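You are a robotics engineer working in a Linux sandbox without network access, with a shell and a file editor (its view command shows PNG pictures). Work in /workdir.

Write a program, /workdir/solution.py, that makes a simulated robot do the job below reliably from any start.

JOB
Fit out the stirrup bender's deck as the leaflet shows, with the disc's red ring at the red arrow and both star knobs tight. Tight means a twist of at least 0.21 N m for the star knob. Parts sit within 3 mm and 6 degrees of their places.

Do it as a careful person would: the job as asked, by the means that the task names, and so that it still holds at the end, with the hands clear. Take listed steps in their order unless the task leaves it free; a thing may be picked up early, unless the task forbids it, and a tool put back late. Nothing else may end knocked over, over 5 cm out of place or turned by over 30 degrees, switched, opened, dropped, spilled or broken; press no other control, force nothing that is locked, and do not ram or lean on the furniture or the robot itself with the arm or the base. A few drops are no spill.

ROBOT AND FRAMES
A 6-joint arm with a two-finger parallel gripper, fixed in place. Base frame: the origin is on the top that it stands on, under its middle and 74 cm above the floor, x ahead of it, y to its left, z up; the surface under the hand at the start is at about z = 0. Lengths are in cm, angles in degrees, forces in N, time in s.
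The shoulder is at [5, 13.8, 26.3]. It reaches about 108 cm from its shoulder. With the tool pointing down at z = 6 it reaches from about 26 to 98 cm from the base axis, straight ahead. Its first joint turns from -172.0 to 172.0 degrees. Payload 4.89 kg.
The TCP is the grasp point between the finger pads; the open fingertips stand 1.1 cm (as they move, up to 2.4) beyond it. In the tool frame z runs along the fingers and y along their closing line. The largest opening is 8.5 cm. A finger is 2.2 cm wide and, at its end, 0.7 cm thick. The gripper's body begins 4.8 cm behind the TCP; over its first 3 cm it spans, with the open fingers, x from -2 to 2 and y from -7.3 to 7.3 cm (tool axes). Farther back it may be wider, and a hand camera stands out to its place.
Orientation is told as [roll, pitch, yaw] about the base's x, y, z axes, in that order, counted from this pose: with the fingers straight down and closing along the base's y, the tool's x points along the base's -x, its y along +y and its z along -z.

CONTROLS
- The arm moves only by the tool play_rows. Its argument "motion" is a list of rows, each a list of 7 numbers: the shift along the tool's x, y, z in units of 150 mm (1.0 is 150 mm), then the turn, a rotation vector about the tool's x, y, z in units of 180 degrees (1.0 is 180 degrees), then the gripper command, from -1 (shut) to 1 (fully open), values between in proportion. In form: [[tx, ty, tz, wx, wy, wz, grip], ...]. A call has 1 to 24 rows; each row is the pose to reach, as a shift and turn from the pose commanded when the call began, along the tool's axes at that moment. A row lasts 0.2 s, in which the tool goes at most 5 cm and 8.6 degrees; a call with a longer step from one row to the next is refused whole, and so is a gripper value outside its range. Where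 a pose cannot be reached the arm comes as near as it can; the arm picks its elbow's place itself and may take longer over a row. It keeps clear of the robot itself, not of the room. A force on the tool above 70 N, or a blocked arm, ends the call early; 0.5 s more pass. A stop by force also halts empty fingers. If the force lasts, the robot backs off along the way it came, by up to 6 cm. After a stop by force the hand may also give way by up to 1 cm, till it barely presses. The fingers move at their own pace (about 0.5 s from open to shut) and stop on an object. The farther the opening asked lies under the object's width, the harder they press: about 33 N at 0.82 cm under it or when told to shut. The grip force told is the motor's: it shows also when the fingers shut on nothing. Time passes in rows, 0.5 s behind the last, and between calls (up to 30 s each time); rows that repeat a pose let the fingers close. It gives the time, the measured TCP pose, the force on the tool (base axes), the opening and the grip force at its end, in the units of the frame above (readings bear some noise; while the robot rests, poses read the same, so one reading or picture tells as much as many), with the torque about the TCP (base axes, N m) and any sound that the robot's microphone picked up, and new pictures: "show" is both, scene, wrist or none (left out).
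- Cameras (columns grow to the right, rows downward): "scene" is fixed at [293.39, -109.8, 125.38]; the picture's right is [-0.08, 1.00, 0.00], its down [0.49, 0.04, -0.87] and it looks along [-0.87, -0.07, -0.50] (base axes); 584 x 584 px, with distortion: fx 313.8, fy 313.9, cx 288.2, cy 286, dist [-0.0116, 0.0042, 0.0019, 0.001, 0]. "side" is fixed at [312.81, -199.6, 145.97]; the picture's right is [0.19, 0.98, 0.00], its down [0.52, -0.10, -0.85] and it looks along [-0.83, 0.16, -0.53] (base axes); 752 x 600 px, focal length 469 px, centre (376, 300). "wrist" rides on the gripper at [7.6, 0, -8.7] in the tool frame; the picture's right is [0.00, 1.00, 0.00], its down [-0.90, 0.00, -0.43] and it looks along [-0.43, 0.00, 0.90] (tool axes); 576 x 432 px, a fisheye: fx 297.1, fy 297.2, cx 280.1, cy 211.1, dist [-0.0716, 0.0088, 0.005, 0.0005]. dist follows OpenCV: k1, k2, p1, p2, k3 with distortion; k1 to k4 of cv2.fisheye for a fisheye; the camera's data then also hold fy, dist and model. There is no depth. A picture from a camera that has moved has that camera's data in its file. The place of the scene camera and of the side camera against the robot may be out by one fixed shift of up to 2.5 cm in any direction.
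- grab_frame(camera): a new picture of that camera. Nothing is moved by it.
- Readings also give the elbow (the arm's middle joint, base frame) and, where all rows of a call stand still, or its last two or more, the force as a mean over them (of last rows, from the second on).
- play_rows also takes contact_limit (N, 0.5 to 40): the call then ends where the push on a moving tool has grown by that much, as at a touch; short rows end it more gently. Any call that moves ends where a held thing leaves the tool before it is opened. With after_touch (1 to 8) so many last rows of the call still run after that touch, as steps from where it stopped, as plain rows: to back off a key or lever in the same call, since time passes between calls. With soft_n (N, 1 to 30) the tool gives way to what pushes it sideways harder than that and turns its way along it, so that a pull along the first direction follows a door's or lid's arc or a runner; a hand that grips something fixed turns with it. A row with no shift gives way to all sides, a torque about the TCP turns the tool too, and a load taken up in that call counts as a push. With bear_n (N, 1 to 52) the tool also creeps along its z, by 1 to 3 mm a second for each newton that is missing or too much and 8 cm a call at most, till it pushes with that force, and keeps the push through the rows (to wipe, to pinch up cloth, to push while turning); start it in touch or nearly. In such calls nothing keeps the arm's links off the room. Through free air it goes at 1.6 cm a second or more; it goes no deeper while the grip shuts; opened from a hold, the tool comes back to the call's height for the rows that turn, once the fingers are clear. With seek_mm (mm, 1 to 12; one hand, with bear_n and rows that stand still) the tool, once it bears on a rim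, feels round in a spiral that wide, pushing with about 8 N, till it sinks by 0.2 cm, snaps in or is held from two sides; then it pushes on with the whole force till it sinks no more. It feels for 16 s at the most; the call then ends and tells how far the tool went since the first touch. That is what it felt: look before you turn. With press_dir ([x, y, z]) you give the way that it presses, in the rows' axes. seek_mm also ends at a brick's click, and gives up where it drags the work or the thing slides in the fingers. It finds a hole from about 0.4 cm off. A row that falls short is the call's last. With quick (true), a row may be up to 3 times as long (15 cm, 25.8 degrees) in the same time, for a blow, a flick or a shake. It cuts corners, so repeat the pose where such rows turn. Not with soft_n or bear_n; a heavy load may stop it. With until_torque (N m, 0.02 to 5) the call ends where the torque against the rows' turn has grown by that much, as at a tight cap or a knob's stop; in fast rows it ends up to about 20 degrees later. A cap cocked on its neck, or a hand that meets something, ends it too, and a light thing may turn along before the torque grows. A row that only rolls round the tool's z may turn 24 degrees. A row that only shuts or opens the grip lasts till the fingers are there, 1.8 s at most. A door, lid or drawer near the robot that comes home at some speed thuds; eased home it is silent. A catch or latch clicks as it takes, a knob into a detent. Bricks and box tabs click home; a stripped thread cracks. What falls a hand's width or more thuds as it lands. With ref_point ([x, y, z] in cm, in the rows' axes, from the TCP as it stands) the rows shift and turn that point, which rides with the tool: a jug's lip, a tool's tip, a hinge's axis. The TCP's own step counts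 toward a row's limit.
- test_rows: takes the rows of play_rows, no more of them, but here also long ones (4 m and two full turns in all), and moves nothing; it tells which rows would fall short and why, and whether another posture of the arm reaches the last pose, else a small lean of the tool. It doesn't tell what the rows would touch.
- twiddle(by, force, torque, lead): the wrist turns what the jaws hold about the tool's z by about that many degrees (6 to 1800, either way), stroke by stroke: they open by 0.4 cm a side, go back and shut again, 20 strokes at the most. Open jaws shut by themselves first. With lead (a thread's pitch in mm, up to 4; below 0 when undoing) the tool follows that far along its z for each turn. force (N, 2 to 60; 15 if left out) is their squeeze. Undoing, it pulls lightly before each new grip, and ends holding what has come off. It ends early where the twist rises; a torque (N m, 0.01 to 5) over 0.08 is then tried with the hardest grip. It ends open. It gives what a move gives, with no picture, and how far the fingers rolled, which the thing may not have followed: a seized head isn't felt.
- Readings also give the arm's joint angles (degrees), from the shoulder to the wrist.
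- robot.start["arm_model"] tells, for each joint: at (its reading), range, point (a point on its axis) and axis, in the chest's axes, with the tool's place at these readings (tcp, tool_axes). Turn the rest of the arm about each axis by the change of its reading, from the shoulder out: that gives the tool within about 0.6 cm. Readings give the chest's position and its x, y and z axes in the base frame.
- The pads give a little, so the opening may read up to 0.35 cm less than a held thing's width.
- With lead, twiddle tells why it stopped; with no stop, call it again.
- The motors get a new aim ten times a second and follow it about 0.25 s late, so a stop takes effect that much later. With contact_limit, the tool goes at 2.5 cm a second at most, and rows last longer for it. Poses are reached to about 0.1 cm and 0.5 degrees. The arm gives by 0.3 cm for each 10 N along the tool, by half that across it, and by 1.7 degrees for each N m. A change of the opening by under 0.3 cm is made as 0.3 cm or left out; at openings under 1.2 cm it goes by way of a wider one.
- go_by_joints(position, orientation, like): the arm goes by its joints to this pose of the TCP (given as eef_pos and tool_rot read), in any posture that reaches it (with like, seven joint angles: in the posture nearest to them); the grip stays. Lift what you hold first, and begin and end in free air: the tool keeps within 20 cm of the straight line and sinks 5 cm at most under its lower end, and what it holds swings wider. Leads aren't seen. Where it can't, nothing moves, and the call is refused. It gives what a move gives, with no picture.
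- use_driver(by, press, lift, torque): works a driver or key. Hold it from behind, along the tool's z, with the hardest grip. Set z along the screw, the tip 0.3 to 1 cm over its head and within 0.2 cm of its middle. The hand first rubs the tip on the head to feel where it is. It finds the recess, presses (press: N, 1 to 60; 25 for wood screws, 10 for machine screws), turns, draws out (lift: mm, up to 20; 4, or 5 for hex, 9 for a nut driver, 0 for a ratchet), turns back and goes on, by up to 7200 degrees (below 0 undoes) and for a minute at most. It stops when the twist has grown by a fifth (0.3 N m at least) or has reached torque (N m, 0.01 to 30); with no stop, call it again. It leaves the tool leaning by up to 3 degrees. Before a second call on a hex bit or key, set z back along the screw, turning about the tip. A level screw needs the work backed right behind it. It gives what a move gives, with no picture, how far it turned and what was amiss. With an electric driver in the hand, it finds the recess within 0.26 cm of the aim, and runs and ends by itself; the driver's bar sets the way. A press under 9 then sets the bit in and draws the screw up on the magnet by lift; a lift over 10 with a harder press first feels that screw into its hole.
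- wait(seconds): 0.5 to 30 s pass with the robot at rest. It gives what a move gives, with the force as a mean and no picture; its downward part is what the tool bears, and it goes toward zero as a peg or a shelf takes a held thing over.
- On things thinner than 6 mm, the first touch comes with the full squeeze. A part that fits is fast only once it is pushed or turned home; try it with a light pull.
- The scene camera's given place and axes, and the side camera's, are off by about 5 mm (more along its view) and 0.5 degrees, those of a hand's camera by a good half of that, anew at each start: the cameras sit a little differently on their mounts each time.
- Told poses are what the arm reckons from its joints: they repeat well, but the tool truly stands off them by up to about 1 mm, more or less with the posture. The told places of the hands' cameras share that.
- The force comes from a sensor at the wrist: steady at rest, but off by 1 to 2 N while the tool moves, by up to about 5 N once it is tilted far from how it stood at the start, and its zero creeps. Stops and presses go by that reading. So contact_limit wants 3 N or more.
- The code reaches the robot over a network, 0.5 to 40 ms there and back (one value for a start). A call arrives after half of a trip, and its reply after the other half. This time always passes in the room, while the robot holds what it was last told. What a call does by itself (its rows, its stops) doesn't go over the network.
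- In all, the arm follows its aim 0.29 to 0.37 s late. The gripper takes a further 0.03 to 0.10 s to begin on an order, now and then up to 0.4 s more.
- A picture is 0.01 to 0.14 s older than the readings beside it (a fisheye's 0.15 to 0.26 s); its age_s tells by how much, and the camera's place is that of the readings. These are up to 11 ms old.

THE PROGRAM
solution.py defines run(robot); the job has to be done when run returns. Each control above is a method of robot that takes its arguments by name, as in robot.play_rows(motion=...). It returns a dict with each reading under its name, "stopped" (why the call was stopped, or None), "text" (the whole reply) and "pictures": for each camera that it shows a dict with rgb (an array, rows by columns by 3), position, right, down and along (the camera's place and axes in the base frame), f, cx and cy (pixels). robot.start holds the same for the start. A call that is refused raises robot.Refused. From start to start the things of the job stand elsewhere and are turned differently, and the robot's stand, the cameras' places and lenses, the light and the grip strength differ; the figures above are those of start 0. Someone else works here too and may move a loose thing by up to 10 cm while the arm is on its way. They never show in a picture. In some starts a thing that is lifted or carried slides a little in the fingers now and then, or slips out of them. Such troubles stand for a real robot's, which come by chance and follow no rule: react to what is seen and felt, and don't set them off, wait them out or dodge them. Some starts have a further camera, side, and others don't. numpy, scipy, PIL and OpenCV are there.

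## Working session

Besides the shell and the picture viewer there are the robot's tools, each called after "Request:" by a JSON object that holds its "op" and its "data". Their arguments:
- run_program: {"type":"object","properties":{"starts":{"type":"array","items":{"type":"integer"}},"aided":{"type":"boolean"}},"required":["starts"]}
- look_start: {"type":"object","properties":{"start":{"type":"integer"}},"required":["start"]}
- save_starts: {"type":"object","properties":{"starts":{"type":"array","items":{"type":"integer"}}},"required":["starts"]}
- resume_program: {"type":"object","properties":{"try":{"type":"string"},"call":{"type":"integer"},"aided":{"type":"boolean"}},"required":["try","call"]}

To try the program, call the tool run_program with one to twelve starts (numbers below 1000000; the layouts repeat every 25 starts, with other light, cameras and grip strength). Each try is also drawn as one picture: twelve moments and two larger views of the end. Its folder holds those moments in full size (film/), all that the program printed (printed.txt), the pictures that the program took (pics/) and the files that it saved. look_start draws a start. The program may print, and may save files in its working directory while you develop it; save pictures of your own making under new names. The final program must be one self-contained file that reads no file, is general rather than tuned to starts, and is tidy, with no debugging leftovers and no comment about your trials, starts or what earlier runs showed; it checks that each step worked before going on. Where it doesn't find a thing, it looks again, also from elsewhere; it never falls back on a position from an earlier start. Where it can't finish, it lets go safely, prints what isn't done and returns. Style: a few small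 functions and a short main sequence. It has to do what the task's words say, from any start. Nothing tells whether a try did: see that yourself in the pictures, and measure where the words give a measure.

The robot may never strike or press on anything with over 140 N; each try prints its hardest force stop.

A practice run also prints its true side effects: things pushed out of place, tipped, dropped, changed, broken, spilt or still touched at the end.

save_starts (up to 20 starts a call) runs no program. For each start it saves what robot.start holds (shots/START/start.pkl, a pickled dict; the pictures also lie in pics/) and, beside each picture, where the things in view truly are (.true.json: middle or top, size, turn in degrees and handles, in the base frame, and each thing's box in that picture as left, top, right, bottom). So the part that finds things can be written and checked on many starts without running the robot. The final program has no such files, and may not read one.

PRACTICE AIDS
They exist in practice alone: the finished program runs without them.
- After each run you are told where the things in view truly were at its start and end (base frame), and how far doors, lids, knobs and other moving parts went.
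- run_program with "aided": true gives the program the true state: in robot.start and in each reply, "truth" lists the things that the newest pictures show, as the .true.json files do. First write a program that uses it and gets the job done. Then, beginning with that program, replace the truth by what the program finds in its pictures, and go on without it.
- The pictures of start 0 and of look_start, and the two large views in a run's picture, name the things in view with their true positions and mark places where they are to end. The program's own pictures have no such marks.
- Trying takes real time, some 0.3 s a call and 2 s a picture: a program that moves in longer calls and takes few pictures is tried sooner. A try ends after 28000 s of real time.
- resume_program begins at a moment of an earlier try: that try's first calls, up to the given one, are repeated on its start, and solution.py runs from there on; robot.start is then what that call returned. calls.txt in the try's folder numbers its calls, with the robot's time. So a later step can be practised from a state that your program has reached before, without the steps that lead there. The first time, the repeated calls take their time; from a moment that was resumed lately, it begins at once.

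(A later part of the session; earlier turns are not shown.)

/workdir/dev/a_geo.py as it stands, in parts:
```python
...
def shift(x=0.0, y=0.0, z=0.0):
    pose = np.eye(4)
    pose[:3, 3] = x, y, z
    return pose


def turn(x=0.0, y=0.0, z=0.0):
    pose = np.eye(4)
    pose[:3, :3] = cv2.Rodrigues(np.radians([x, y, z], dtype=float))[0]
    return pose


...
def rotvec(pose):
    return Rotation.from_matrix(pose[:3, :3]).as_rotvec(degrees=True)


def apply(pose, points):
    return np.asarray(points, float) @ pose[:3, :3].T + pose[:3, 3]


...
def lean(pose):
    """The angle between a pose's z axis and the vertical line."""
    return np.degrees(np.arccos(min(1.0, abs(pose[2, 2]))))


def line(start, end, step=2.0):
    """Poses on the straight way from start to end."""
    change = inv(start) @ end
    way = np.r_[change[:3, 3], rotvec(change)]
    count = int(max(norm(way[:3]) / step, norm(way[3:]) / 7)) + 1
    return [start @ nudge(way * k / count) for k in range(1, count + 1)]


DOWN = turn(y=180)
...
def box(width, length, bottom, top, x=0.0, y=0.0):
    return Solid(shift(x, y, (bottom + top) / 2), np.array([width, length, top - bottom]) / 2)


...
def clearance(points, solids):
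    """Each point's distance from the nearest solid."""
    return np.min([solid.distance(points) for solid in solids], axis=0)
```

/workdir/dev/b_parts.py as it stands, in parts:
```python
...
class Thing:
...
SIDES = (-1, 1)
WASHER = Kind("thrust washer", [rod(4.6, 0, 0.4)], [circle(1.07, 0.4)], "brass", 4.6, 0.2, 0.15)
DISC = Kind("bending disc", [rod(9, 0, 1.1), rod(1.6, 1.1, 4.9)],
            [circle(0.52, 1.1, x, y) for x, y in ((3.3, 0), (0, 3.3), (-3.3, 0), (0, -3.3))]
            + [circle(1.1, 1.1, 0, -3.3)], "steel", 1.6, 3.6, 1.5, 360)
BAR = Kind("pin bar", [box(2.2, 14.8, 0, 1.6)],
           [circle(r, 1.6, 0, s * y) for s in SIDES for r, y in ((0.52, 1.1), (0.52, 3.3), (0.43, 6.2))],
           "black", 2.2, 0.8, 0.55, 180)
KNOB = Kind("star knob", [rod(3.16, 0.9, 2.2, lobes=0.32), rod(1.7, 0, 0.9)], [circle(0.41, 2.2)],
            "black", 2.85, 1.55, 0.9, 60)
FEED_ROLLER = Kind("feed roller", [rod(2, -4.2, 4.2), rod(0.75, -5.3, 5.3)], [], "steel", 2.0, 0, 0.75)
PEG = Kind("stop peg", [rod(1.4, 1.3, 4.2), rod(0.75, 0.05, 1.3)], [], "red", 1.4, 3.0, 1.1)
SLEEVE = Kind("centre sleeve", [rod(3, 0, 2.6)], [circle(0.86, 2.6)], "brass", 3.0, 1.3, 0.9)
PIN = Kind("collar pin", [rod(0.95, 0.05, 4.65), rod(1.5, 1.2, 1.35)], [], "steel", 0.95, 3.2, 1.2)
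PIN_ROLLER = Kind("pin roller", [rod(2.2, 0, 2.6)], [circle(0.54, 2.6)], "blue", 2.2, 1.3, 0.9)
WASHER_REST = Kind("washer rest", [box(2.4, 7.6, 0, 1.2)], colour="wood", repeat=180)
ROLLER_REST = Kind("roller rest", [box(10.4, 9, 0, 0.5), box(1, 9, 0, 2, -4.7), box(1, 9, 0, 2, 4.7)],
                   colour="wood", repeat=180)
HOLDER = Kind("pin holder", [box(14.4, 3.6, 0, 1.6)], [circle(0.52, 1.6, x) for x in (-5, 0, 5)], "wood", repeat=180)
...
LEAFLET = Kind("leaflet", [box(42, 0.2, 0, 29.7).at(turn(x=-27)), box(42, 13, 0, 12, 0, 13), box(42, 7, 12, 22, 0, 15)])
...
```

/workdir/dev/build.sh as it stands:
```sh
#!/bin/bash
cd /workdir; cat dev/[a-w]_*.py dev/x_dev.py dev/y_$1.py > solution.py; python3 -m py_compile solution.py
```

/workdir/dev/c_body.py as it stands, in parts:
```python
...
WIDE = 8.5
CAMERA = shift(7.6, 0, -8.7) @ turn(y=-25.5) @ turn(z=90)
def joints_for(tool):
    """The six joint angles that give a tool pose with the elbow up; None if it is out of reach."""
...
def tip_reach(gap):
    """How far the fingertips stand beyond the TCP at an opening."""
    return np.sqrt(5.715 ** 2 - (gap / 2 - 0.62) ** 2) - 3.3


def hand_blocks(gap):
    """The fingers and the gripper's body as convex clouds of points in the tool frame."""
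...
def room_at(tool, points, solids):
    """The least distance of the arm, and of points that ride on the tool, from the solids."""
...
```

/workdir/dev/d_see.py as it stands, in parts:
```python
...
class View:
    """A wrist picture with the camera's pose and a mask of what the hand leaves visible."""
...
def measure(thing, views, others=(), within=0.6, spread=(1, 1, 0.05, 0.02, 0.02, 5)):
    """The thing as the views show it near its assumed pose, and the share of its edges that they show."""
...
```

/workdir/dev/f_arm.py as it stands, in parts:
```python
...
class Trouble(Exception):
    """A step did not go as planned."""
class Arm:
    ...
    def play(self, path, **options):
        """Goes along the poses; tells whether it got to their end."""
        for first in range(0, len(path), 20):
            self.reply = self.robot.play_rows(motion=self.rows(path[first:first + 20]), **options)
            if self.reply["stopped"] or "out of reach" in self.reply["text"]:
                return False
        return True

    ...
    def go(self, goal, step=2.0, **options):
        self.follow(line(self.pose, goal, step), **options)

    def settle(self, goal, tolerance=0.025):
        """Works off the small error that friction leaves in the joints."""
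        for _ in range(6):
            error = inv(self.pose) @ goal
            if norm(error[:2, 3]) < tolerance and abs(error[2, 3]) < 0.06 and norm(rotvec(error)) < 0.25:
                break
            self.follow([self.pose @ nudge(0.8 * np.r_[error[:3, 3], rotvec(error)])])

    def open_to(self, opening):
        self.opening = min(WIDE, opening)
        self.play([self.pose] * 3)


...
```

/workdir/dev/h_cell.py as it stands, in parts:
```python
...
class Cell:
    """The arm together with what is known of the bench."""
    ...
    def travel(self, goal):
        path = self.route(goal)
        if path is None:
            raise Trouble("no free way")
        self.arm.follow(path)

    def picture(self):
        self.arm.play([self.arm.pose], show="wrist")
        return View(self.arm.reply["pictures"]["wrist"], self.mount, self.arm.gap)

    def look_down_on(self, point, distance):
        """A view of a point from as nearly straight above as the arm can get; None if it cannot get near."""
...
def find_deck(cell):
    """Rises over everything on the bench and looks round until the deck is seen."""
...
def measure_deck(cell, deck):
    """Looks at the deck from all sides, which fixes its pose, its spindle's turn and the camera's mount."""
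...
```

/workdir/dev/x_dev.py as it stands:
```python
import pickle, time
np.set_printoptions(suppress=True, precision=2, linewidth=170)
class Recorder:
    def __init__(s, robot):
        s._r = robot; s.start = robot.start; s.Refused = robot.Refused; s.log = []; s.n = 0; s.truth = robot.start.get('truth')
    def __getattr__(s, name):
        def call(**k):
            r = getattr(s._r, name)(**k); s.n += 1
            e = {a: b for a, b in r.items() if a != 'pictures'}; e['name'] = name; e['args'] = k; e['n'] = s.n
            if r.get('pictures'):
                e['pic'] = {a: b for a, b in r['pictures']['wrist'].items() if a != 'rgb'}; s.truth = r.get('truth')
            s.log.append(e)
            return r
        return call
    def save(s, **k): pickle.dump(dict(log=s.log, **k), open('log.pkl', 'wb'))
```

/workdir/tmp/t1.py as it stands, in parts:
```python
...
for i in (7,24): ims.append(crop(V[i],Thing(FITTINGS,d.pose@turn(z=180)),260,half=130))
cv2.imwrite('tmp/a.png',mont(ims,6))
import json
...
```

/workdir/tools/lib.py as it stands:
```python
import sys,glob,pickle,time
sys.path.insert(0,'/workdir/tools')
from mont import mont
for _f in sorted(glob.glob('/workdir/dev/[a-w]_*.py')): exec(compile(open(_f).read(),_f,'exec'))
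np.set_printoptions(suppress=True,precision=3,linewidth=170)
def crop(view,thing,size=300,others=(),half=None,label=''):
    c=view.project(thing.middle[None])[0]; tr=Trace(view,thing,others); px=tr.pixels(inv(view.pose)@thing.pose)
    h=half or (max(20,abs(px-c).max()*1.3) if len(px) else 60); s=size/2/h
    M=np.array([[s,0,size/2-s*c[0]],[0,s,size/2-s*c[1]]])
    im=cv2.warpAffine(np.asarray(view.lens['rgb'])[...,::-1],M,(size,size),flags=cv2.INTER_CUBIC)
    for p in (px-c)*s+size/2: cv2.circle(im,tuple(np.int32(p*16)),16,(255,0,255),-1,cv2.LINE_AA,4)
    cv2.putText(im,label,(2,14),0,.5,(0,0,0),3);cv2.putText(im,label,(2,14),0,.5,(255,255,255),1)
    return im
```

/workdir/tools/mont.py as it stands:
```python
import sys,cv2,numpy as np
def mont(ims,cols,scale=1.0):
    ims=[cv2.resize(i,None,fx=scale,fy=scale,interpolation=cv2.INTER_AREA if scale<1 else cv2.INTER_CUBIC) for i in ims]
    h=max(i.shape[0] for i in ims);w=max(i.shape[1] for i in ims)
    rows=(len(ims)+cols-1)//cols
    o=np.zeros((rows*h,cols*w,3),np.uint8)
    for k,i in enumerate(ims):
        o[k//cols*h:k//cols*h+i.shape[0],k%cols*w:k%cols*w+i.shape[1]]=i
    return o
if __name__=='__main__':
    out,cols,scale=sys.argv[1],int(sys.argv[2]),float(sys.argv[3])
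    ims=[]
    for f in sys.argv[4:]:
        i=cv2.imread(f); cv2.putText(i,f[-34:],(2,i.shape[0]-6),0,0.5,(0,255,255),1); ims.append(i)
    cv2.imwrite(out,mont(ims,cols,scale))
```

Request:
{"op": "run_program", "data": {"starts": [3,17], "aided": true}}

```text
start 3: the program ran to its end; ended at 90 s after 67 calls; force stops 0; side effects: none; picture: runs/008_start3/film.png
truly, at the start (base frame, cm): thrust washer middle [41.3, -3.7, 1.4], turned -75.0 degrees; bending disc middle [38.6, -18.9, 2.5], turned -110.0 degrees; centre sleeve middle [38.1, 22.1, 1.3], turned -167.0 degrees; angle stop peg middle [64.3, -41.4, 2.2], turned -83.0 degrees; small pin bar middle [56.3, 9.0, 0.8], turned -140.0 degrees; feed roller middle [82.3, -30.1, 1.8], turned 43.0 degrees; small pin bar middle [31.0, 4.4, 0.8], turned -45.0 degrees; pin roller middle [69.5, -33.1, 1.3], turned -157.0 degrees; feed roller middle [85.9, -26.7, 1.8], turned 43.0 degrees; star knob middle [71.0, -39.0, 1.1], turned -42.0 degrees
truly, at the end (base frame, cm): thrust washer middle [41.3, -3.7, 1.4], turned -75.0 degrees; bending disc middle [38.6, -18.9, 2.5], turned -110.0 degrees; angle stop peg middle [64.3, -41.4, 2.2], turned -83.0 degrees; small pin bar middle [56.3, 9.0, 0.8], turned -140.0 degrees; collar pin middle [94.3, -19.6, 2.4], turned -45.0 degrees; pin roller middle [98.7, -30.3, 1.3], turned -81.0 degrees; feed roller middle [82.3, -30.1, 1.8], turned 43.0 degrees; small pin bar middle [31.0, 4.4, 0.8], turned -45.0 degrees; collar pin middle [74.6, -10.6, 2.4], turned 70.0 degrees; pin roller middle [69.5, -33.1, 1.3], turned -157.0 degrees; feed roller middle [85.9, -26.7, 1.8], turned 43.0 degrees; star knob middle [71.0, -39.0, 1.1],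 turned -42.0 degrees; star knob middle [77.5, -50.4, 1.1], turned 62.0 degrees; pin holder middle [78.8, -35.7, 0.8], turned -45.0 degrees; washer rest middle [41.3, -3.7, 0.6], turned -75.0 degrees; roller rest middle [84.0, -28.4, 1.0], turned -47.0 degrees
calibration 8 [ 57.7  -18.73  -0.  ] [  0.01   0.01 -44.98] [-0.18  0.02 -0.39] [ 0.06  0.01 -0.29] 0.9654216
spindle 44.07360583482845
time 48.40094518661499

start 17: the program ran to its end; ended at 79 s after 59 calls; force stops 0; side effects: none; picture: runs/008_start17/film.png
truly, at the start (base frame, cm): thrust washer middle [17.6, 38.1, 1.4], turned 2.0 degrees; bending disc middle [34.1, 1.2, 2.5], turned -158.0 degrees; centre sleeve middle [26.1, 39.6, 1.3], turned -99.0 degrees; small pin bar middle [3.8, 14.5, 0.8], turned -99.0 degrees; collar pin middle [74.1, 34.4, 2.4], turned -48.0 degrees; pin roller middle [66.8, 5.2, 1.3], turned 110.0 degrees; feed roller middle [60.7, 34.2, 1.8], turned 74.0 degrees; small pin bar middle [2.9, 41.9, 0.8], turned 102.0 degrees; collar pin middle [40.9, 12.5, 2.4], turned 80.0 degrees; feed roller middle [62.1, 39.0, 1.8], turned 74.0 degrees; star knob middle [86.8, 23.5, 1.1], turned 137.0 degrees; bending deck leaflet middle [39.3, 54.0, 13.3], turned 1.0 degrees; washer rest middle [17.6, 38.1, 0.6], turned 2.0 degrees
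truly, at the end (base frame, cm): bending disc middle [34.1, 1.2, 2.5], turned -158.0 degrees; centre sleeve middle [26.1, 39.6, 1.3], turned -99.0 degrees; angle stop peg middle [72.4, 10.9, 2.2], turned 151.0 degrees; small pin bar middle [3.8, 14.5, 0.8], turned -99.0 degrees; collar pin middle [74.1, 34.4, 2.4], turned -48.0 degrees; pin roller middle [66.8, 5.2, 1.3], turned 110.0 degrees; feed roller middle [60.7, 34.2, 1.8], turned 74.0 degrees; small pin bar middle [2.9, 41.9, 0.8], turned 102.0 degrees; collar pin middle [40.9, 12.5, 2.4], turned 80.0 degrees; pin roller middle [61.3, 17.6, 1.3], turned -14.0 degrees; feed roller middle [62.1, 39.0, 1.8], turned 74.0 degrees; star knob middle [82.2, 10.9, 1.1], turned 137.0 degrees; pin holder middle [66.0, 25.5, 0.8], turned 0.0 degrees; roller rest middle [61.4, 36.6, 1.0], turned -16.0 degrees
calibration 8 [38.98 22.51  0.  ] [ 0.01  0.01 -0.  ] [-0.01  0.04  0.58] [-0.01 -0.27  0.05] 0.97057
spindle -45.72651627605916
time 42.495617389678955
```

```bash
cd /workdir; cat > dev/k_grasp.py <<'E'
# ---------------------------------------------------------------- choosing a grasp

SLACK = 1.0  # the fingers open this much wider than a part


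def alike(kind, pose, every=15):
    """All poses in which a part fills the same space as in this one."""
    flips = [np.eye(4)]
    if kind in (WASHER, BAR, FEED_ROLLER, SLEEVE, PIN_ROLLER):
        flips.append(kind.solids[0].pose @ turn(x=180) @ inv(kind.solids[0].pose))
    return [pose @ flip @ turn(z=angle) for flip in flips for angle in range(0, 360, kind.repeat or every)]


def grasps_of(kind):
    """Tool poses, in a part's frame, that hold it with the pads flat against it."""
    spins = (90, 270) if kind is BAR else range(0, 360, 60 if kind is KNOB else 15)
    for spin, tilt, along in product(spins, range(-170, 181, 10), (0, -2, 2, -4.5, 4.5) if kind is BAR else (0,)):
        yield shift(0, along, kind.grip) @ turn(z=spin) @ turn(y=tilt) @ DOWN, abs(along) * 4


def way_out(tool, rise):
    """From a grasp: a short way straight up, then back along the fingers."""
    lifted = shift(z=1.5) @ tool
    return [lifted, lifted @ shift(z=-(rise - 1.5) / max(0.5, -tool[2, 2]))]


def strain(tool, room):
    """How much a pose is disliked: for leaning, for tight room and for a twisted wrist."""
    return lean(tool) + 25 * max(0.0, 1.0 - room) ** 2 + abs(joints_for(tool)[5]) / 30


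def plan_move(cell, thing, goals, most_lean=60):
    """The best tool poses (pick, place) that take a thing to one of the goal poses, or None."""
    kind, solids = thing.kind, cell.solids(but=thing)
    hand = np.vstack(hand_blocks(kind.width + SLACK) + hand_blocks(kind.width)[:2])
    bench = [box(400, 400, -50, -0.1)]

    def cost(path):
        room = min(room_at(tool, hand, solids) for tool in path[:1])
        if room < 0.02 or clearance(apply(path[0], hand), bench).min() < 0.12:
            return np.inf
        room = min(room, *(room_at(tool, hand, solids) for tool in path[1:]))
        return strain(path[0], room) if room > 0.02 else np.inf

    options = [(grasp @ shift(z=depth * kind.depth - tip_reach(kind.width)), extra + 10 * (1 - depth))
               for grasp, extra in grasps_of(kind) if (thing.pose @ grasp)[2, 2] < -0.4 for depth in (1, 0.6, 0.3)]
    best, lowest = None, np.inf
    for grasp, extra in sorted(options, key=lambda option: lean(thing.pose @ option[0]) + option[1]):
        pick = thing.pose @ grasp
        places = [goal @ grasp for goal in goals if (goal @ grasp)[2, 2] < -np.cos(np.radians(most_lean))]
        if not places or extra + lean(pick) + min(map(lean, places)) >= lowest:
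            continue
        lifted, out = way_out(pick, 8)
        extra += cost([pick, lifted, *line(lifted, out, 3)])
        for place in places:
            if extra + lean(place) < lowest:
                total = extra + cost([shift(z=rise) @ place for rise in (0, 2, 7)])
                if total < lowest:
                    best, lowest = (pick, place), total
    return best


E
cat > dev/m_job.py <<'E'
# ---------------------------------------------------------------- the job

@dataclass
class Seat:
    kind: Kind
    pose: np.ndarray  # in the deck's frame
    entry: float  # how far above that the part first meets its counterpart


SEATS = [Seat(WASHER, shift(0, 0, 3), 1.3),
         Seat(DISC, shift(0, 0, 3.4), 0.9),
         *(Seat(BAR, shift(7.6 * side, 0, 3), 2.4) for side in SIDES),
         *(Seat(KNOB, shift(7.6 * side, 6.2, 4.6), 0.8) for side in SIDES),
         *(Seat(FEED_ROLLER, shift(13.7 * side, 0, 3.48) @ turn(x=90), 1.4) for side in SIDES),
         Seat(PEG, shift(0, 6.4, 1.7), 1.3),
         Seat(SLEEVE, shift(0, 0, 4.7), 3.7),
         *(Seat(PIN, shift(x, -3.3, z), 1.2) for x, z in ((0, 3.3), (-7.6, 3.4))),
         *(Seat(PIN_ROLLER, shift(x, -3.3, z), 3.35) for x, z in ((0, 4.65), (-7.6, 4.75)))]


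def state(cell, tag):  # DEV
    r = cell.arm.reply; D = inv(cell.deck.pose)
    part = (D @ cell.arm.pose @ cell.held.pose)[:3, 3] if cell.held else ''
    print(f"  [{cell.arm.robot.n}] {tag}: part {part} F {r['force']} M {r['ft_torque']} gap {r['finger_gap']} g {r['gripper_force']} {r['stopped'] or ''}")


def fit_part(cell, seat):
    arm, kind = cell.arm, seat.kind
    thing = next(t for t in cell.loose if t.kind is kind)
    goal = cell.deck.pose @ seat.pose
    print(kind.name, thing.pose[:3, 3])
    arm.open_to(WIDE)
    top = cell.look_down_on(thing.middle, 19)
    first, share = measure(thing, [top], cell.solids(but=thing))
    print('  top', first.pose[:3, 3], round(share, 2))
    thing.pose = first.pose
    t0 = time.time()
    plan = plan_move(cell, thing, alike(kind, goal), 3 if kind is KNOB else 60)
    if not plan:
        raise Trouble("no grasp")
    pick, place = plan
    grasp = inv(thing.pose) @ pick
    goal = place @ inv(grasp)
    print('  plan', round(time.time() - t0, 1), joints_for(pick), lean(pick), joints_for(place))
    cell.travel(way_out(pick, 8)[1])
    second, share = measure(thing, [top, cell.picture()], cell.solids(but=thing), 0, (1, 1, 0.2, 0.02, 0.02, 5))
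    print('  both', second.pose[:3, 3], round(share, 2))
    thing.pose = second.pose
    pick = thing.pose @ grasp
    arm.open_to(kind.width + SLACK)
    arm.go(way_out(pick, 8)[0], 0.5, contact_limit=8)
    arm.go(pick, 0.4, contact_limit=8)
    arm.settle(pick)
    state(cell, 'at pick %s' % (inv(pick) @ arm.pose)[:3, 3])
    arm.open_to(0)
    held = inv(arm.pose) @ thing.pose
    cell.held = Thing(kind, shift(*((held - inv(grasp))[:3, 3] * (1, 0, 1))) @ inv(grasp))
    state(cell, 'shut %s' % (inv(pick) @ arm.pose)[:3, 3])
    cell.loose.remove(thing)
    for pose in way_out(pick, 8):
        arm.go(pose, 1)
    state(cell, 'lifted')
    place = goal @ inv(cell.held.pose)
    cell.travel(shift(z=max(seat.entry + 2, 5.5)) @ place)
    arm.go(shift(z=seat.entry + 0.3) @ place, 1)
    view = cell.picture()
    seen, share = measure(Thing(kind, arm.pose @ cell.held.pose), [view], (), 0.3, (1, 1, 0.02, 0.02, 0.02, 5))
    print('  in hand', (inv(arm.pose) @ seen.pose)[:3, 3] - cell.held.pose[:3, 3], rotvec(inv(arm.pose) @ seen.pose @ inv(cell.held.pose)), round(share, 2))
    arm.robot.log[-1]['held'] = (kind.name, cell.held.pose)
    print('  true', [(t['centre'], t['yaw'], t['tilt'], t['foot_top_z']) for t in arm.robot.truth if t['foot_top_z'][0] > 2.5 and norm(np.array(t['centre'][:2]) - goal[:2, 3]) < 2 and kind.name[-5:] in t['name']], (arm.pose @ cell.held.pose)[:3, 3])
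    dk, share = measure(cell.deck, [view], cell.solids(but=cell.deck) + seen.solids, 0, (1, 1, 0.02, 0.02, 0.02, 0.02))
    print('  deck', (inv(cell.deck.pose) @ dk.pose)[:3, 3], round(share, 2))
    arm.settle(shift(z=seat.entry + 0.3) @ place)
    state(cell, 'above')
    arm.play(line(arm.pose, shift(z=-0.4) @ place, 0.12), contact_limit=5)
    state(cell, 'down')
    if arm.pose[2, 3] - place[2, 3] > 0.3 and kind is not KNOB:
        arm.play([arm.pose] * 6, bear_n=12, seek_mm=2, press_dir=(-arm.pose[2, :3]).tolist())
        state(cell, 'seek'); print('   ', [l for l in arm.reply['text'].split('\n') if l.split(':')[0] not in KEYS])
    if kind is KNOB:
        for _ in range(4):
            arm.reply = arm.robot.twiddle(by=1800, force=15, torque=0.3, lead=1.25)
            state(cell, 'twiddle'); print('   ', [l for l in arm.reply['text'].split('\n') if l.split(':')[0] not in KEYS])
            if 'twist' in arm.reply['text']: break
    cell.held = None
    arm.open_to(kind.width + SLACK)
    cell.fixed.append(Thing(kind, goal))
    arm.go(shift(z=7) @ arm.pose, 1)
    view = cell.picture()
    seen, share = measure(cell.fixed[-1], [view], cell.solids(but=cell.fixed[-1]), 0, (0.05, 0.05, 1, 0.02, 0.02, 5))
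    print('  seated', (inv(cell.deck.pose) @ seen.pose)[:3, 3], round(share, 2))
    print('  true', [(apply(inv(cell.deck.pose), t['centre']).round(1).tolist(), t['yaw'], t['tilt'], t['foot_top_z']) for t in arm.robot.truth if norm(np.array(t['centre'][:2]) - goal[:2, 3]) < 2 and kind.name[-5:] in t['name']])


E
cat >> dev/x_dev.py <<'E'
KEYS = ('t', 'eef_pos', 'tool_rot', 'force', 'mean force', 'ft_torque', 'finger_gap', 'gripper_force', 'joint angles', 'elbow', 'chest position', 'chest axes', "joints allow a turn about the tool's z of")
KINDS = {'thrust washer': WASHER, 'bending disc': DISC, 'centre sleeve': SLEEVE, 'angle stop peg': PEG, 'small pin bar': BAR, 'collar pin': PIN,
         'pin roller': PIN_ROLLER, 'feed roller': FEED_ROLLER, 'star knob': KNOB, 'washer rest': WASHER_REST, 'pin holder': HOLDER, 'roller rest': ROLLER_REST,
         'bending deck leaflet': LEAFLET}
def true_thing(t):
    k = KINDS[t['name']]; P = shift(*t['centre'][:2], t['foot_top_z'][0]) @ turn(z=t['yaw'])
    if k is FEED_ROLLER: P = shift(*t['centre']) @ turn(z=t['yaw']) @ turn(x=90)
    if k is LEAFLET: P = P @ shift(0, -9.65)
    return Thing(k, P)
def true_things(log):
    T = {(t['name'], tuple(t['centre'])): t for e in log for t in e.get('truth') or [] if t['name'] in KINDS}
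    out = []
    for t in map(true_thing, T.values()):
        out = [o for o in out if o.kind is not t.kind or norm(o.middle - t.middle) > 1] + [t]
    return out
E
cat > dev/y_aided.py <<'E'
def run(robot):
    robot = Recorder(robot); cell = Cell(robot); t0 = time.time(); fails = []
    views = measure_deck(cell, find_deck(cell))
    D = cell.deck.pose
    LP = [t for t in true_things(robot.log) if t.kind is LEAFLET][0].pose
    cell.fixed.append(Thing(LEAFLET, LP))
    try: cell.travel(LP @ turn(x=-27) @ shift(14, -20, 6) @ turn(z=90) @ turn(y=-45) @ DOWN @ shift(*-CAMERA[:3, 3])) ; cell.picture(); robot.log[-1]['leaflet'] = LP
    except Trouble: pass
    for x, y in [(-20, -12), (-40, -10), (-40, 14), (-20, 14), (0, 15), (20, 14), (38, 12), (38, -12), (20, -15), (0, -17)]:
        v = cell.look_down_on(apply(D, (x, y, 0)), 32)
        if v is None: print('no view', x, y)
    cell.loose = [t for t in true_things(robot.log) if t.kind is not LEAFLET]; n = robot.n
    print(len(cell.loose), 'things')
    try:
        for seat in SEATS:
            try: fit_part(cell, seat)
            except Trouble as e:
                print('TROUBLE', e, cell.arm.reply['text']); fails.append((seat.kind.name, str(e)))
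                cell.picture(); print([t for t in robot.truth if KINDS.get(t['name']) is seat.kind])
                cell.held = None; cell.arm.open_to(seat.kind.width + SLACK); cell.arm.go(shift(z=max(0, 13 - cell.arm.pose[2, 3])) @ cell.arm.pose)
    finally:
        robot.save(deck=D, mount=cell.mount, survey=n)
        print('time', time.time() - t0, fails, ' ' * 1200)
E
dev/build.sh aided
```

```text
(no output)
```

Request:
{"op": "run_program", "data": {"starts": [0], "aided": true}}

```text
start 0: the program ran to its end; ended at 1036 s after 498 calls; force stops 0; side effects: none; picture: runs/009_start0/film.png
truly, at the start (base frame, cm): thrust washer middle [31.8, 31.3, 1.4], turned -29.0 degrees; bending disc middle [31.4, 8.9, 2.5], turned 99.0 degrees; centre sleeve middle [57.7, 38.4, 1.3], turned 150.0 degrees; angle stop peg middle [64.9, 12.8, 2.2], turned -82.0 degrees; small pin bar middle [18.0, 22.6, 0.8], turned 3.0 degrees; collar pin middle [80.5, 13.6, 2.4], turned -135.0 degrees; pin roller middle [93.7, 28.6, 1.3], turned -142.0 degrees; feed roller middle [73.1, 33.7, 1.8], turned 67.0 degrees; small pin bar middle [6.4, 46.0, 0.8], turned 4.0 degrees; collar pin middle [52.3, 7.7, 2.4], turned 62.0 degrees; pin roller middle [78.5, 19.4, 1.3], turned 13.0 degrees; star knob middle [86.7, 32.8, 1.1], turned -52.0 degrees; star knob middle [89.9, 20.1, 1.1], turned -16.0 degrees; washer rest middle [31.8, 31.3, 0.6], turned -29.0 degrees; pin holder middle [76.0, 25.5, 0.8], turned 0.0 degrees; bending deck leaflet middle [45.9, 55.0, 13.3], turned -5.0 degrees
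truly, at the end (base frame, cm): bending disc middle [49.0, 22.5, 5.9], turned 0.0 degrees; centre sleeve middle [49.0, 22.5, 6.1], turned 134.0 degrees; angle stop peg middle [49.0, 28.9, 3.7], turned 0.0 degrees; small pin bar middle [39.9, 28.1, 3.9], turned 16.0 degrees; collar pin middle [49.0, 19.2, 5.9], turned -45.0 degrees; pin roller middle [49.0, 19.2, 6.1], turned -74.0 degrees; feed roller middle [35.3, 22.6, 3.6], turned -180.0 degrees; small pin bar middle [56.6, 22.5, 3.8], turned 0.0 degrees; collar pin middle [41.3, 19.2, 5.4], turned 90.0 degrees; pin roller middle [41.3, 19.2, 5.6], turned 30.0 degrees; feed roller middle [62.7, 22.4, 3.6], turned 180.0 degrees; star knob middle [41.4, 28.7, 5.7], turned 16.0 degrees; star knob middle [56.6, 28.7, 5.7], turned -16.0 degrees; washer rest middle [31.9, 31.2, 0.6], turned -29.0 degrees; bending deck leaflet middle [45.9, 55.0, 13.3], turned -5.0 degrees; pin holder middle [76.0, 25.5, 0.8], turned 0.0 degrees
[ 0.07 -3.28  4.67] F [0.3, -1.0, 1.7] M [0.06, 0.05, 0.01] gap 2.21 g 32.6 stopped in row 14: the force on the tool changed by as much as was asked; the commanded pose now lies on the row's line, as far along as the tool got
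  seated [ 0.05 -3.3   4.65] 0.7
  true [([-0.0, -3.3, 6.1], -74.0, 0, [4.8, 7.4])]
pin roller [78.5 19.4  0. ]
  top [78.55 19.39 -0.02] 0.82
  plan 10.0 [  4.69  52.08  77.18 129.26  90.     6.69] 6.776618231767655e-06 [  9.03  14.29 139.23 153.51  90.    -5.88]
  both [78.6  19.37 -0.11] 0.84
  [480] at pick [-0.01  0.01  0.01]: part  F [0.7, 0.0, 0.3] M [-0.02, 0.08, 0.0] gap 3.23 g 0.0 
  [481] shut [-0.    0.01  0.01]: part [29.6  -3.05 -0.11] F [1.0, 0.0, 0.6] M [-0.01, 0.16, -0.01] gap 2.11 g 32.7 
  [483] lifted: part [29.57 -3.05  7.87] F [1.3, -0.6, -0.8] M [0.06, 0.17, -0.01] gap 2.11 g 32.6 
  in hand [-0.05 -0.04  0.  ] [-0.   -0.   -0.03] 0.65
  true [([41.4, 19.1, 9.8], 30.0, 0, [8.5, 11.2])] [41.42 19.14  8.41]
  deck [ 0.   -0.03 -0.01] 0.74
  [493] above: part [-7.58 -3.23  8.35] F [0.8, -0.5, -0.3] M [0.04, 0.11, 0.0] gap 2.11 g 32.7 
  [495] down: part [-7.6  -3.34  4.35] F [0.2, -0.6, -1.0] M [0.07, 0.03, 0.0] gap 2.11 g 33.2 
  seated [-7.58 -3.3   4.1 ] 0.74
  true [([-7.7, -3.3, 5.6], 30.0, 0, [4.3, 6.9])]
time 746.1823818683624 []
```

```bash
cd /workdir; grep -v -e 'at pick' -e lifted runs/009_start0/printed.txt | sed 's/: the force on the tool changed.*//' | cut -c1-230 | head -132
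```

```text
calibration 8 [49.   22.48  0.  ] [-0.01  0.01 -0.09] [-0.21 -0.25  0.09] [0.09 0.22 0.11] 0.97644794
spindle -45.393886507318165
17 things
thrust washer [31.8 31.3  1.2]
  top [31.89 31.26  1.17] 0.91
  plan 5.2 [ 31.1   23.81 139.66 163.48  90.   -44.9 ] 1.1454575462498553e-05 [ 11.57  26.37 126.69 153.05  90.    -3.34]
  both [31.89 31.27  1.08] 0.82
  [70] shut [0.   0.   0.07]: part [-17.13   8.77   1.07] F [0.3, -0.3, 1.1] M [0.07, 0.03, 0.02] gap 4.45 g 32.7 
  in hand [-0.06 -0.03  0.  ] [-0.    0.   -0.01] 0.67
  true [([49.0, 22.5, 5.0], -90.0, 0, [4.8, 5.2])] [48.97 22.51  4.64]
  deck [ 0.    0.01 -0.01] 0.97
  [82] above: part [ 0.03 -0.08  4.56] F [-0.1, -0.3, 0.1] M [0.04, -0.01, 0.01] gap 4.45 g 32.8 
  [83] down: part [0.04 0.01 3.05] F [0.5, 0.2, 1.1] M [-0.03, 0.05, 0.03] gap 4.45 g 32.8 stopped in row 16
  seated [0.02 0.04 2.81] 0.72
  true [([-0.0, 0.0, 3.2], -90.0, 0, [3.0, 3.4])]
bending disc [31.4  8.9  0. ]
  top [31.42  8.83  0.01] 0.92
  plan 0.3 [ -2.18  12.99 155.24 162.59  98.28 -55.57] 10.000649129216706 [  7.28  22.86 123.51 140.22  82.1   51.94]
  both [31.43  8.83  0.04] 0.89
  [103] shut [-0.02 -0.01 -0.01]: part [-17.56 -13.68   0.03] F [-1.3, 0.1, -0.4] M [0.01, 0.07, -0.01] gap 1.6 g 33.3 
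  in hand [-0.03 -0.01 -0.01] [ 0.03 -0.   -0.18] 0.77
  true [([49.0, 22.5, 7.1], 0.0, 0, [4.5, 9.6])] [49.05 22.48  4.63]
  deck [ 0.01 -0.01 -0.  ] 0.98
  [115] above: part [-0.04  0.05  4.58] F [0.2, -0.1, -5.2] M [0.0, -0.01, 0.0] gap 1.6 g 33.0 
  [116] down: part [ 0.   -0.03  3.45] F [0.4, 0.0, -4.8] M [-0.02, 0.01, 0.02] gap 1.6 g 32.5 stopped in row 14
  seated [-0.01 -0.03  3.48] 0.85
  true [([-0.0, 0.0, 5.9], 0.0, 0, [3.4, 8.4])]
pin bar [18.  22.6  0. ]
  top [17.97 22.58 -0.03] 0.8
  plan 0.4 [ 39.59  19.51 157.44 176.95  90.   -53.71] 0.00026360045291314276 [ 19.8   21.85 133.03 154.88  90.   -70.11]
  both [17.97 22.58 -0.06] 0.8
  [130] shut [0.   0.01 0.04]: part [-31.07   0.05  -0.06] F [-2.2, -1.8, 9.8] M [-0.1, 0.15, 0.03] gap 2.21 g 32.7 
  in hand [0.25 0.02 0.  ] [ 0.   -0.    0.18] 0.17
  true [] [41.36 22.57  5.66]
  deck [-0.03 -0.   -0.01] 0.97
  [142] above: part [-7.53  0.04  5.76] F [0.6, -0.1, -3.2] M [-0.04, 0.08, 0.01] gap 2.21 g 32.8 
  [143] down: part [-7.59 -0.02  5.32] F [0.4, -0.1, -2.6] M [-0.03, 0.02, 0.02] gap 2.21 g 33.0 stopped in row 6
  [144] seek: part [-7.52 -0.03  5.04] F [2.4, -0.4, 2.8] M [0.07, 0.0, -0.02] gap 2.21 g 32.3 
    ['the tool went since the first touch: [-0.02, 0.01, -0.3]']
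  seated [-7.6   0.02  2.56] 0.2
  true []
pin bar [ 6.4 46.   0. ]
  top [ 6.4  46.01 -0.03] 0.76
  plan 0.3 [ 72.57  28.01 130.99 159.01  90.   -21.36] 0.00025238219053773874 [  9.94  30.9  115.15 146.04  90.   -79.98]
  both [ 6.4  46.02 -0.03] 0.75
  [164] shut [ 0.02 -0.    0.03]: part [-42.63  23.47  -0.03] F [0.1, -0.4, 0.8] M [-0.04, 0.1, -0.01] gap 2.21 g 32.6 
  in hand [ 0.04  0.01 -0.01] [ 0.   -0.    0.28] 0.74
  true [([56.5, 22.5, 6.5], -1.0, 1, [5.6, 7.4])] [56.56 22.5   5.69]
  deck [ 0.01  0.01 -0.  ] 0.96
  [176] above: part [ 7.5  -0.    5.75] F [0.4, -0.8, -3.8] M [0.12, 0.06, 0.01] gap 2.21 g 32.5 
  [178] down: part [ 7.6  -0.01  3.  ] F [0.4, -0.3, -2.2] M [0.14, 0.06, 0.02] gap 2.21 g 32.9 stopped in row 6
  seated [7.59 0.02 2.92] 0.76
  true [([7.6, 0.0, 3.8], 0.0, 0, [3.0, 4.6])]
star knob [86.7 32.8  0. ]
  top [86.67 32.77 -0.01] 0.97
  plan 0.3 [ 13.25  68.72  43.03 111.75  90.     5.03] 1.4787793334710982e-06 [ 21.92  20.21 131.   151.2   90.    22.  ]
  both [86.67 32.75  0.  ] 0.93
  [197] shut [-0.02  0.01 -0.02]: part [37.65 10.33  0.01] F [0.9, 0.6, 0.3] M [-0.06, 0.11, 0.0] gap 3.2 g 33.5 
  in hand [ 0.01 -0.01  0.01] [ 0.    0.   -0.02] 0.83
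  true [([41.4, 28.7, 6.8], -60.0, 0, [5.7, 7.9])] [41.38 28.71  5.75]
  deck [-0.01 -0.   -0.01] 0.78
  [206] above: part [-7.63  6.2   5.7 ] F [0.7, -0.4, -0.2] M [0.05, 0.09, 0.0] gap 3.2 g 32.9 
  [207] down: part [-7.61  6.19  5.34] F [0.8, -0.1, 0.9] M [0.0, 0.09, 0.01] gap 3.2 g 32.7 stopped in row 5
  [208] twiddle: part [-7.6   6.24  4.97] F [0.8, -0.4, -0.3] M [0.05, 0.11, 0.01] gap 4.76 g 0.0 
    ['fingers rolled: 1030.0', 'strokes: 7']
  [209] twiddle: part [-7.56  6.23  4.5 ] F [0.6, -0.3, 0.3] M [0.03, 0.09, 0.01] gap 4.76 g 0.1 
    ['fingers rolled: 900.0', 'strokes: 6']
  [210] twiddle: part [-7.61  6.21  4.47] F [0.9, -0.3, 0.2] M [0.04, 0.12, 0.0] gap 4.76 g 0.1 the twist at the wrist rose to the torque asked for
    ['fingers rolled: 130.0', 'strokes: 3', 'stopped: the twist at the wrist rose to the torque asked for']
  seated [-7.6   6.17  4.56] 0.78
  true [([-7.6, 6.2, 5.7], 16.0, 0, [4.6, 6.8])]
star knob [89.9 20.1  0. ]
  top [89.93 20.05 -0.02] 0.91
  plan 0.3 [  4.5   67.32  45.95 113.27  90.    20.38] 1.1099057401270736e-05 [ 16.21  31.53 110.03 141.54  90.    16.3 ]
  both [89.93 20.07 -0.08] 0.84
  [230] shut [ 0.03 -0.01  0.01]: part [40.93 -2.35 -0.08] F [1.2, -0.1, 0.5] M [-0.01, 0.16, 0.01] gap 3.2 g 33.0 
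  in hand [-0.07 -0.01 -0.01] [-0.   -0.   -0.08] 0.82
  true [([56.6, 28.6, 6.9], 0.0, 0, [5.8, 8.0])] [56.59 28.62  5.7 ]
  deck [-0.01  0.02 -0.  ] 0.94
  [242] above: part [7.67 6.14 5.74] F [0.4, 0.1, -0.6] M [-0.02, 0.05, 0.0] gap 3.2 g 32.9 
  [243] down: part [7.61 6.21 5.24] F [0.6, 0.3, -0.7] M [0.0, 0.12, -0.02] gap 3.2 g 32.6 stopped in row 6
  [244] twiddle: part [7.6  6.22 4.86] F [0.2, 0.3, 0.3] M [-0.06, 0.03, 0.01] gap 4.76 g 0.0 
    ['fingers rolled: 1030.0', 'strokes: 7']
  [245] twiddle: part [7.56 6.18 4.55] F [0.4, 0.2, 0.4] M [-0.04, 0.05, 0.01] gap 4.76 g 0.0 
    ['fingers rolled: 900.0', 'strokes: 6']
  [246] twiddle: part [7.64 6.25 4.43] F [0.6, -0.3, 0.4] M [0.05, 0.08, 0.01] gap 4.79 g 0.0 the twist at the wrist rose to the torque asked for
    ['fingers rolled: 229.0', 'strokes: 4', 'stopped: the twist at the wrist rose to the torque asked for']
  seated [7.61 6.2  4.53] 0.77
  true [([7.6, 6.2, 5.7], -16.0, 0, [4.6, 6.8])]
feed roller [73.1 33.7  1.8]
  top [73.08 33.72  1.75] 0.59
  plan 0.3 [ 16.41  51.79  77.22 129.    90.    39.28] 3.9031558098295015e-05 [ 16.25  16.93 145.16 162.08  90.   -73.66]
  both [73.07 33.71  1.66] 0.52
  [266] shut [ 0.04 -0.05  0.01]: part [24.03 11.21  1.66] F [0.7, -0.3, 0.7] M [-0.01, 0.12, 0.01] gap 1.97 g 32.9 
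  in hand [-0.02  0.01 -0.  ] [-0.   -0.   -0.56] 0.48
  true [([35.3, 22.5, 5.3], 180.0, 11, [4.1, 6.5])] [35.33 22.49  5.15]
  deck [ 0.   -0.01 -0.02] 0.84
  [278] above: part [-13.8   -0.03   5.18] F [0.7, -0.5, -1.5] M [0.06, 0.09, 0.01] gap 1.97 g 33.2 
  [279] down: part [-13.72   0.08   3.44] F [0.7, -0.5, -1.8] M [0.06, 0.09, 0.01] gap 1.97 g 32.7 stopped in row 18
  seated [-13.69   0.02   3.2 ] 0.57
  true [([-13.7, 0.1, 3.6], -180.0, 11, [2.4, 4.8])]
feed roller [75.  38.3  1.8]
  top [75.03 38.33  1.75] 0.55
  plan 0.3 [ 19.27  56.26  67.86 124.12  90.    41.93] 6.595643177244999e-05 [  8.92  36.49 105.35 141.83  90.   -81.  ]
  both [75.04 38.33  1.61] 0.54
  [299] shut [ 0.   -0.04 -0.01]: part [25.99 15.84  1.61] F [0.3, -0.2, 0.1] M [0.01, 0.06, 0.02] gap 1.97 g 33.1 
  in hand [-0.17  0.02 -0.  ] [-0.    0.    0.12] 0.42
  true [([62.7, 22.4, 5.4], 180.0, 11, [4.2, 6.5])] [62.69 22.42  5.17]
  deck [-0.    0.02  0.  ] 0.91
  [311] above: part [13.65 -0.03  5.24] F [0.1, -0.2, -1.4] M [0.01, 0.01, 0.01] gap 1.97 g 32.8 
  [312] down: part [13.73 -0.03  3.43] F [0.7, -0.2, -1.7] M [0.03, 0.09, 0.02] gap 1.97 g 33.2 stopped in row 19
  seated [13.71 -0.03  3.16] 0.54
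  true [([13.7, -0.1, 3.6], 180.0, 11, [2.4, 4.8])]
stop peg [64.9 12.8  0. ]
  top [64.95 12.81  0.  ] 0.98
  plan 4.1 [ -0.58  37.15 106.66 143.82  90.     6.42] 1.9090959104164224e-06 [ 18.89  27.91 121.16 149.06  90.   -56.02]
  both [64.96 12.79  0.2 ] 0.79
  [326] shut [-0.03  0.01 -0.05]: part [15.97 -9.66  0.2 ] F [0.5, -0.4, 0.6] M [0.03, 0.01, 0.01] gap 1.43 g 33.1 
  in hand [ 0.28 -0.02 -0.  ] [-0.    0.   -0.01] 0.54
  true [([49.0, 28.9, 5.3], 1.0, 0, [3.1, 7.4])] [49.01 28.89  3.35]
  deck [-0.01  0.01 -0.01] 0.74
  [332] above: part [-0.    6.41  3.35] F [0.7, -0.3, 0.4] M [0.03, 0.11, 0.01] gap 1.43 g 32.5 
  [333] down: part [0.03 6.41 1.7 ] F [0.3, 0.0, 0.9] M [0.0, 0.03, 0.01] gap 1.43 g 32.6 stopped in row 18
  seated [0.05 6.4  1.67] 0.61
  true [([-0.0, 6.4, 3.7], 0.0, 0, [1.5, 5.8])]
centre sleeve [57.7 38.4  0. ]
  top [57.77 38.42 -0.02] 0.92
  plan 9.2 [ 24.58  41.79  99.1  140.89  90.    -5.41] 4.182619578303747e-06 [ 11.57  22.18 126.14 148.31  90.    -3.34]
  both [57.79 38.42 -0.16] 0.84
  [350] shut [-0.01 -0.   -0.02]: part [ 8.76 15.95 -0.16] F [1.1, -0.8, 3.2] M [0.08, 0.15, -0.01] gap 2.99 g 32.8 
  in hand [-0.09  0.01  0.  ] [ 0.    0.   -0.16] 0.67
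  true [([49.0, 22.5, 10.2], 135.0, 0, [8.9, 11.5])] [48.98 22.48  8.76]
```

```bash
cd /workdir; cat >> tools/lib.py <<'E'
exec(open('/workdir/dev/x_dev.py').read())
import json,os
def load(run):
    run=glob.glob(f'/workdir/runs/{run}')[0]
    d=pickle.load(open(run+'/log.pkl','rb')); fs=sorted(glob.glob(run+'/pics/*_wrist.png'),key=lambda f:int(os.path.basename(f).split('_')[0]))[1:]
    pics=[e for e in d['log'] if 'pic' in e]
    if len(fs)!=len(pics): print('picture count',len(fs),len(pics))
    for e,f in zip(pics,fs): e['file']=f
    d['pics']=[e for e in pics if 'file' in e]; return d
def view_of(d,e):
    return View(dict(e['pic'],rgb=cv2.imread(e['file'])[...,::-1]),d['mount'],e['finger_gap'])
def show(run,a,b,cols=3,scale=1,out='tmp/a.png'):
    d=load(run); ims=[]
    for e in d['pics']:
        if a<=e['n']<=b: i=cv2.imread(e['file']); cv2.putText(i,str(e['n']),(4,420),0,.7,(0,255,255),2); ims.append(i)
    cv2.imwrite(out,mont(ims,cols,scale))
def calls(run,a,b):
    for e in load(run)['log']:
        if a<=e['n']<=b and 'eef_pos' in e: print(e['n'],e['t'],e['name'][:4],len(e['args'].get('motion',[])),e['eef_pos'],e['tool_rot'],'F',e['force'],'M',e['ft_torque'],e['finger_gap'],e['gripper_force'],'PIC' if 'pic' in e else '',[l[:90] for l in e['text'].split('\n') if l.split(':')[0] not in KEYS] or '')
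E
python3 - <<'E'
exec(open('/workdir/tools/lib.py').read())
show('009_start0',120,150,2); calls('009_start0',124,141)
for e in load('009_start0')['pics']:
    if 115<e['n']<160: print(e['n'],[(t['centre'],t['yaw'],t['tilt']) for t in e['truth'] if 'bar' in t['name']])
E
grep -v -e 'at pick' -e lifted runs/009_start0/printed.txt | sed 's/: the force on the tool changed.*//' | cut -c1-200 | sed -n '135,160p' | grep -e top -e both -e hand -e true -e down -e shut
```

```text
125 166.4 play 15 [17.71, 27.01, 10.95] [-0.4, 0.0, 93.2] F [0.6, -0.3, 0.3] M [0.06, 0.07, 0.01] 8.53 0.1  
126 167.3 play 1 [17.72, 27.01, 10.95] [-0.4, 0.0, 93.1] F [0.4, -0.2, 0.5] M [0.04, 0.05, 0.01] 8.53 0.0 PIC 
127 168.9 play 3 [17.72, 27.0, 10.94] [-0.4, 0.0, 93.1] F [0.6, -0.5, 0.4] M [0.08, 0.07, 0.01] 3.16 0.1  
128 172.1 play 13 [17.67, 27.15, 4.45] [0.2, 0.0, 93.6] F [0.3, 0.1, 0.7] M [-0.01, 0.04, 0.02] 3.16 0.1  
129 173.5 play 4 [17.7, 27.06, 2.98] [0.1, 0.0, 93.1] F [0.4, -0.2, 0.9] M [0.02, 0.05, 0.02] 3.16 0.0  
130 174.9 play 3 [17.7, 27.07, 2.93] [0.1, 0.0, 93.1] F [-2.2, -1.8, 9.8] M [-0.1, 0.15, 0.03] 2.21 32.7  
131 175.9 play 2 [17.69, 27.04, 4.51] [0.2, 0.1, 93.1] F [0.5, 0.0, -3.4] M [-0.06, 0.06, 0.0] 2.21 32.7  
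132 177.9 play 7 [17.68, 27.04, 11.03] [-0.4, 0.1, 93.6] F [0.9, 0.3, -3.2] M [-0.1, 0.11, 0.0] 2.21 33.1  
134 180.2 play 8 [41.46, 26.93, 11.42] [-0.2, 0.0, 90.0] F [0.0, -0.6, -3.1] M [0.04, -0.01, 0.01] 2.21 33.0  
135 181.4 play 3 [41.4, 27.05, 8.68] [0.3, -0.4, 90.0] F [0.2, -0.2, -2.9] M [-0.02, 0.0, 0.02] 2.21 33.1  
136 182.2 play 1 [41.38, 27.04, 8.68] [0.3, -0.4, 90.0] F [0.1, -0.2, -3.0] M [-0.03, 0.0, 0.01] 2.21 33.2 PIC 
137 183.1 play 1 [41.38, 27.05, 8.67] [0.3, 0.2, 89.5] F [0.3, -0.4, -3.1] M [0.02, 0.03, 0.02] 2.21 33.0  
138 183.9 play 1 [41.5, 26.94, 8.67] [-0.2, -0.2, 90.0] F [0.3, -0.3, -3.3] M [-0.01, 0.04, 0.01] 2.21 32.7  
139 184.7 play 1 [41.37, 27.04, 8.77] [-0.2, -0.2, 90.0] F [0.3, -0.3, -3.0] M [-0.02, 0.04, 0.01] 2.21 32.8  
140 185.5 play 1 [41.39, 26.94, 8.65] [0.3, 0.4, 90.0] F [0.3, 0.0, -3.0] M [-0.05, 0.02, 0.02] 2.21 32.3  
141 186.3 play 1 [41.44, 27.04, 8.64] [-0.2, 0.0, 90.0] F [0.4, -0.3, -3.0] M [-0.03, 0.05, 0.01] 2.21 33.0  
119 [([18.0, 22.6, 0.8], 3.0, 0), ([6.4, 46.0, 0.8], 4.0, 0)]
123 [([18.0, 22.6, 0.8], 3.0, 0), ([6.4, 46.0, 0.8], 4.0, 0)]
126 [([18.0, 22.6, 0.8], 3.0, 0), ([6.4, 46.0, 0.8], 4.0, 0)]
136 [([41.4, 28.6, 6.6], 0.0, 1), ([6.4, 46.0, 0.8], 4.0, 0)]
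147 [([39.9, 28.1, 3.9], 16.0, 6), ([6.4, 46.0, 0.8], 4.0, 0)]
151 [([39.9, 28.1, 3.9], 16.0, 6), ([6.4, 46.0, 0.8], 4.0, 0)]
154 [([39.9, 28.1, 3.9], 16.0, 6), ([6.4, 46.0, 0.8], 4.0, 0)]
  [364] down: part [ 0.05 -0.02  4.62] F [0.4, -0.7, 0.2] M [0.06, 0.08, 0.01] gap 2.99 g 32.7 stopped in row 17
  true [([-0.0, 0.0, 6.1], 135.0, 0, [4.8, 7.4])]
  top [80.43 13.6  -0.  ] 0.6
  both [80.46 13.58 -0.03] 0.62
  [380] shut [ 0.    0.01 -0.06]: part [31.47 -8.81 -0.03] F [1.1, -0.6, 0.2] M [0.08, 0.14, 0.01] gap 0.99 g 32.7 
  in hand [-0.02 -0.01  0.  ] [-0.   -0.   -0.15] 0.74
  true [([49.0, 19.2, 7.3], -45.0, 0, [4.9, 9.6])] [49.01 19.17  4.84]
  [393] down: part [-0.03 -3.31  3.42] F [0.4, -0.2, 1.0] M [0.02, 0.06, 0.01] gap 0.99 g 32.5 stopped in row 14
  true [([-0.0, -3.3, 5.9], -45.0, 0, [3.5, 8.2])]
  top [52.28  7.73  0.  ] 0.58
  both [52.28  7.73 -0.02] 0.63
  [413] shut [ 0.02  0.01 -0.06]: part [  3.31 -14.72  -0.02] F [0.7, -0.4, 0.3] M [0.07, 0.11, 0.0] gap 0.99 g 32.6 
  in hand [-0.06  0.01 -0.  ] [0.   0.   0.06] 0.48
  true [([41.4, 19.2, 7.3], 90.0, 0, [5.0, 9.7])] [41.38 19.19  4.93]
  [426] down: part [-7.58 -3.27  3.  ] F [0.4, -0.5, -0.2] M [0.06, 0.04, 0.0] gap 0.99 g 32.4 
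```

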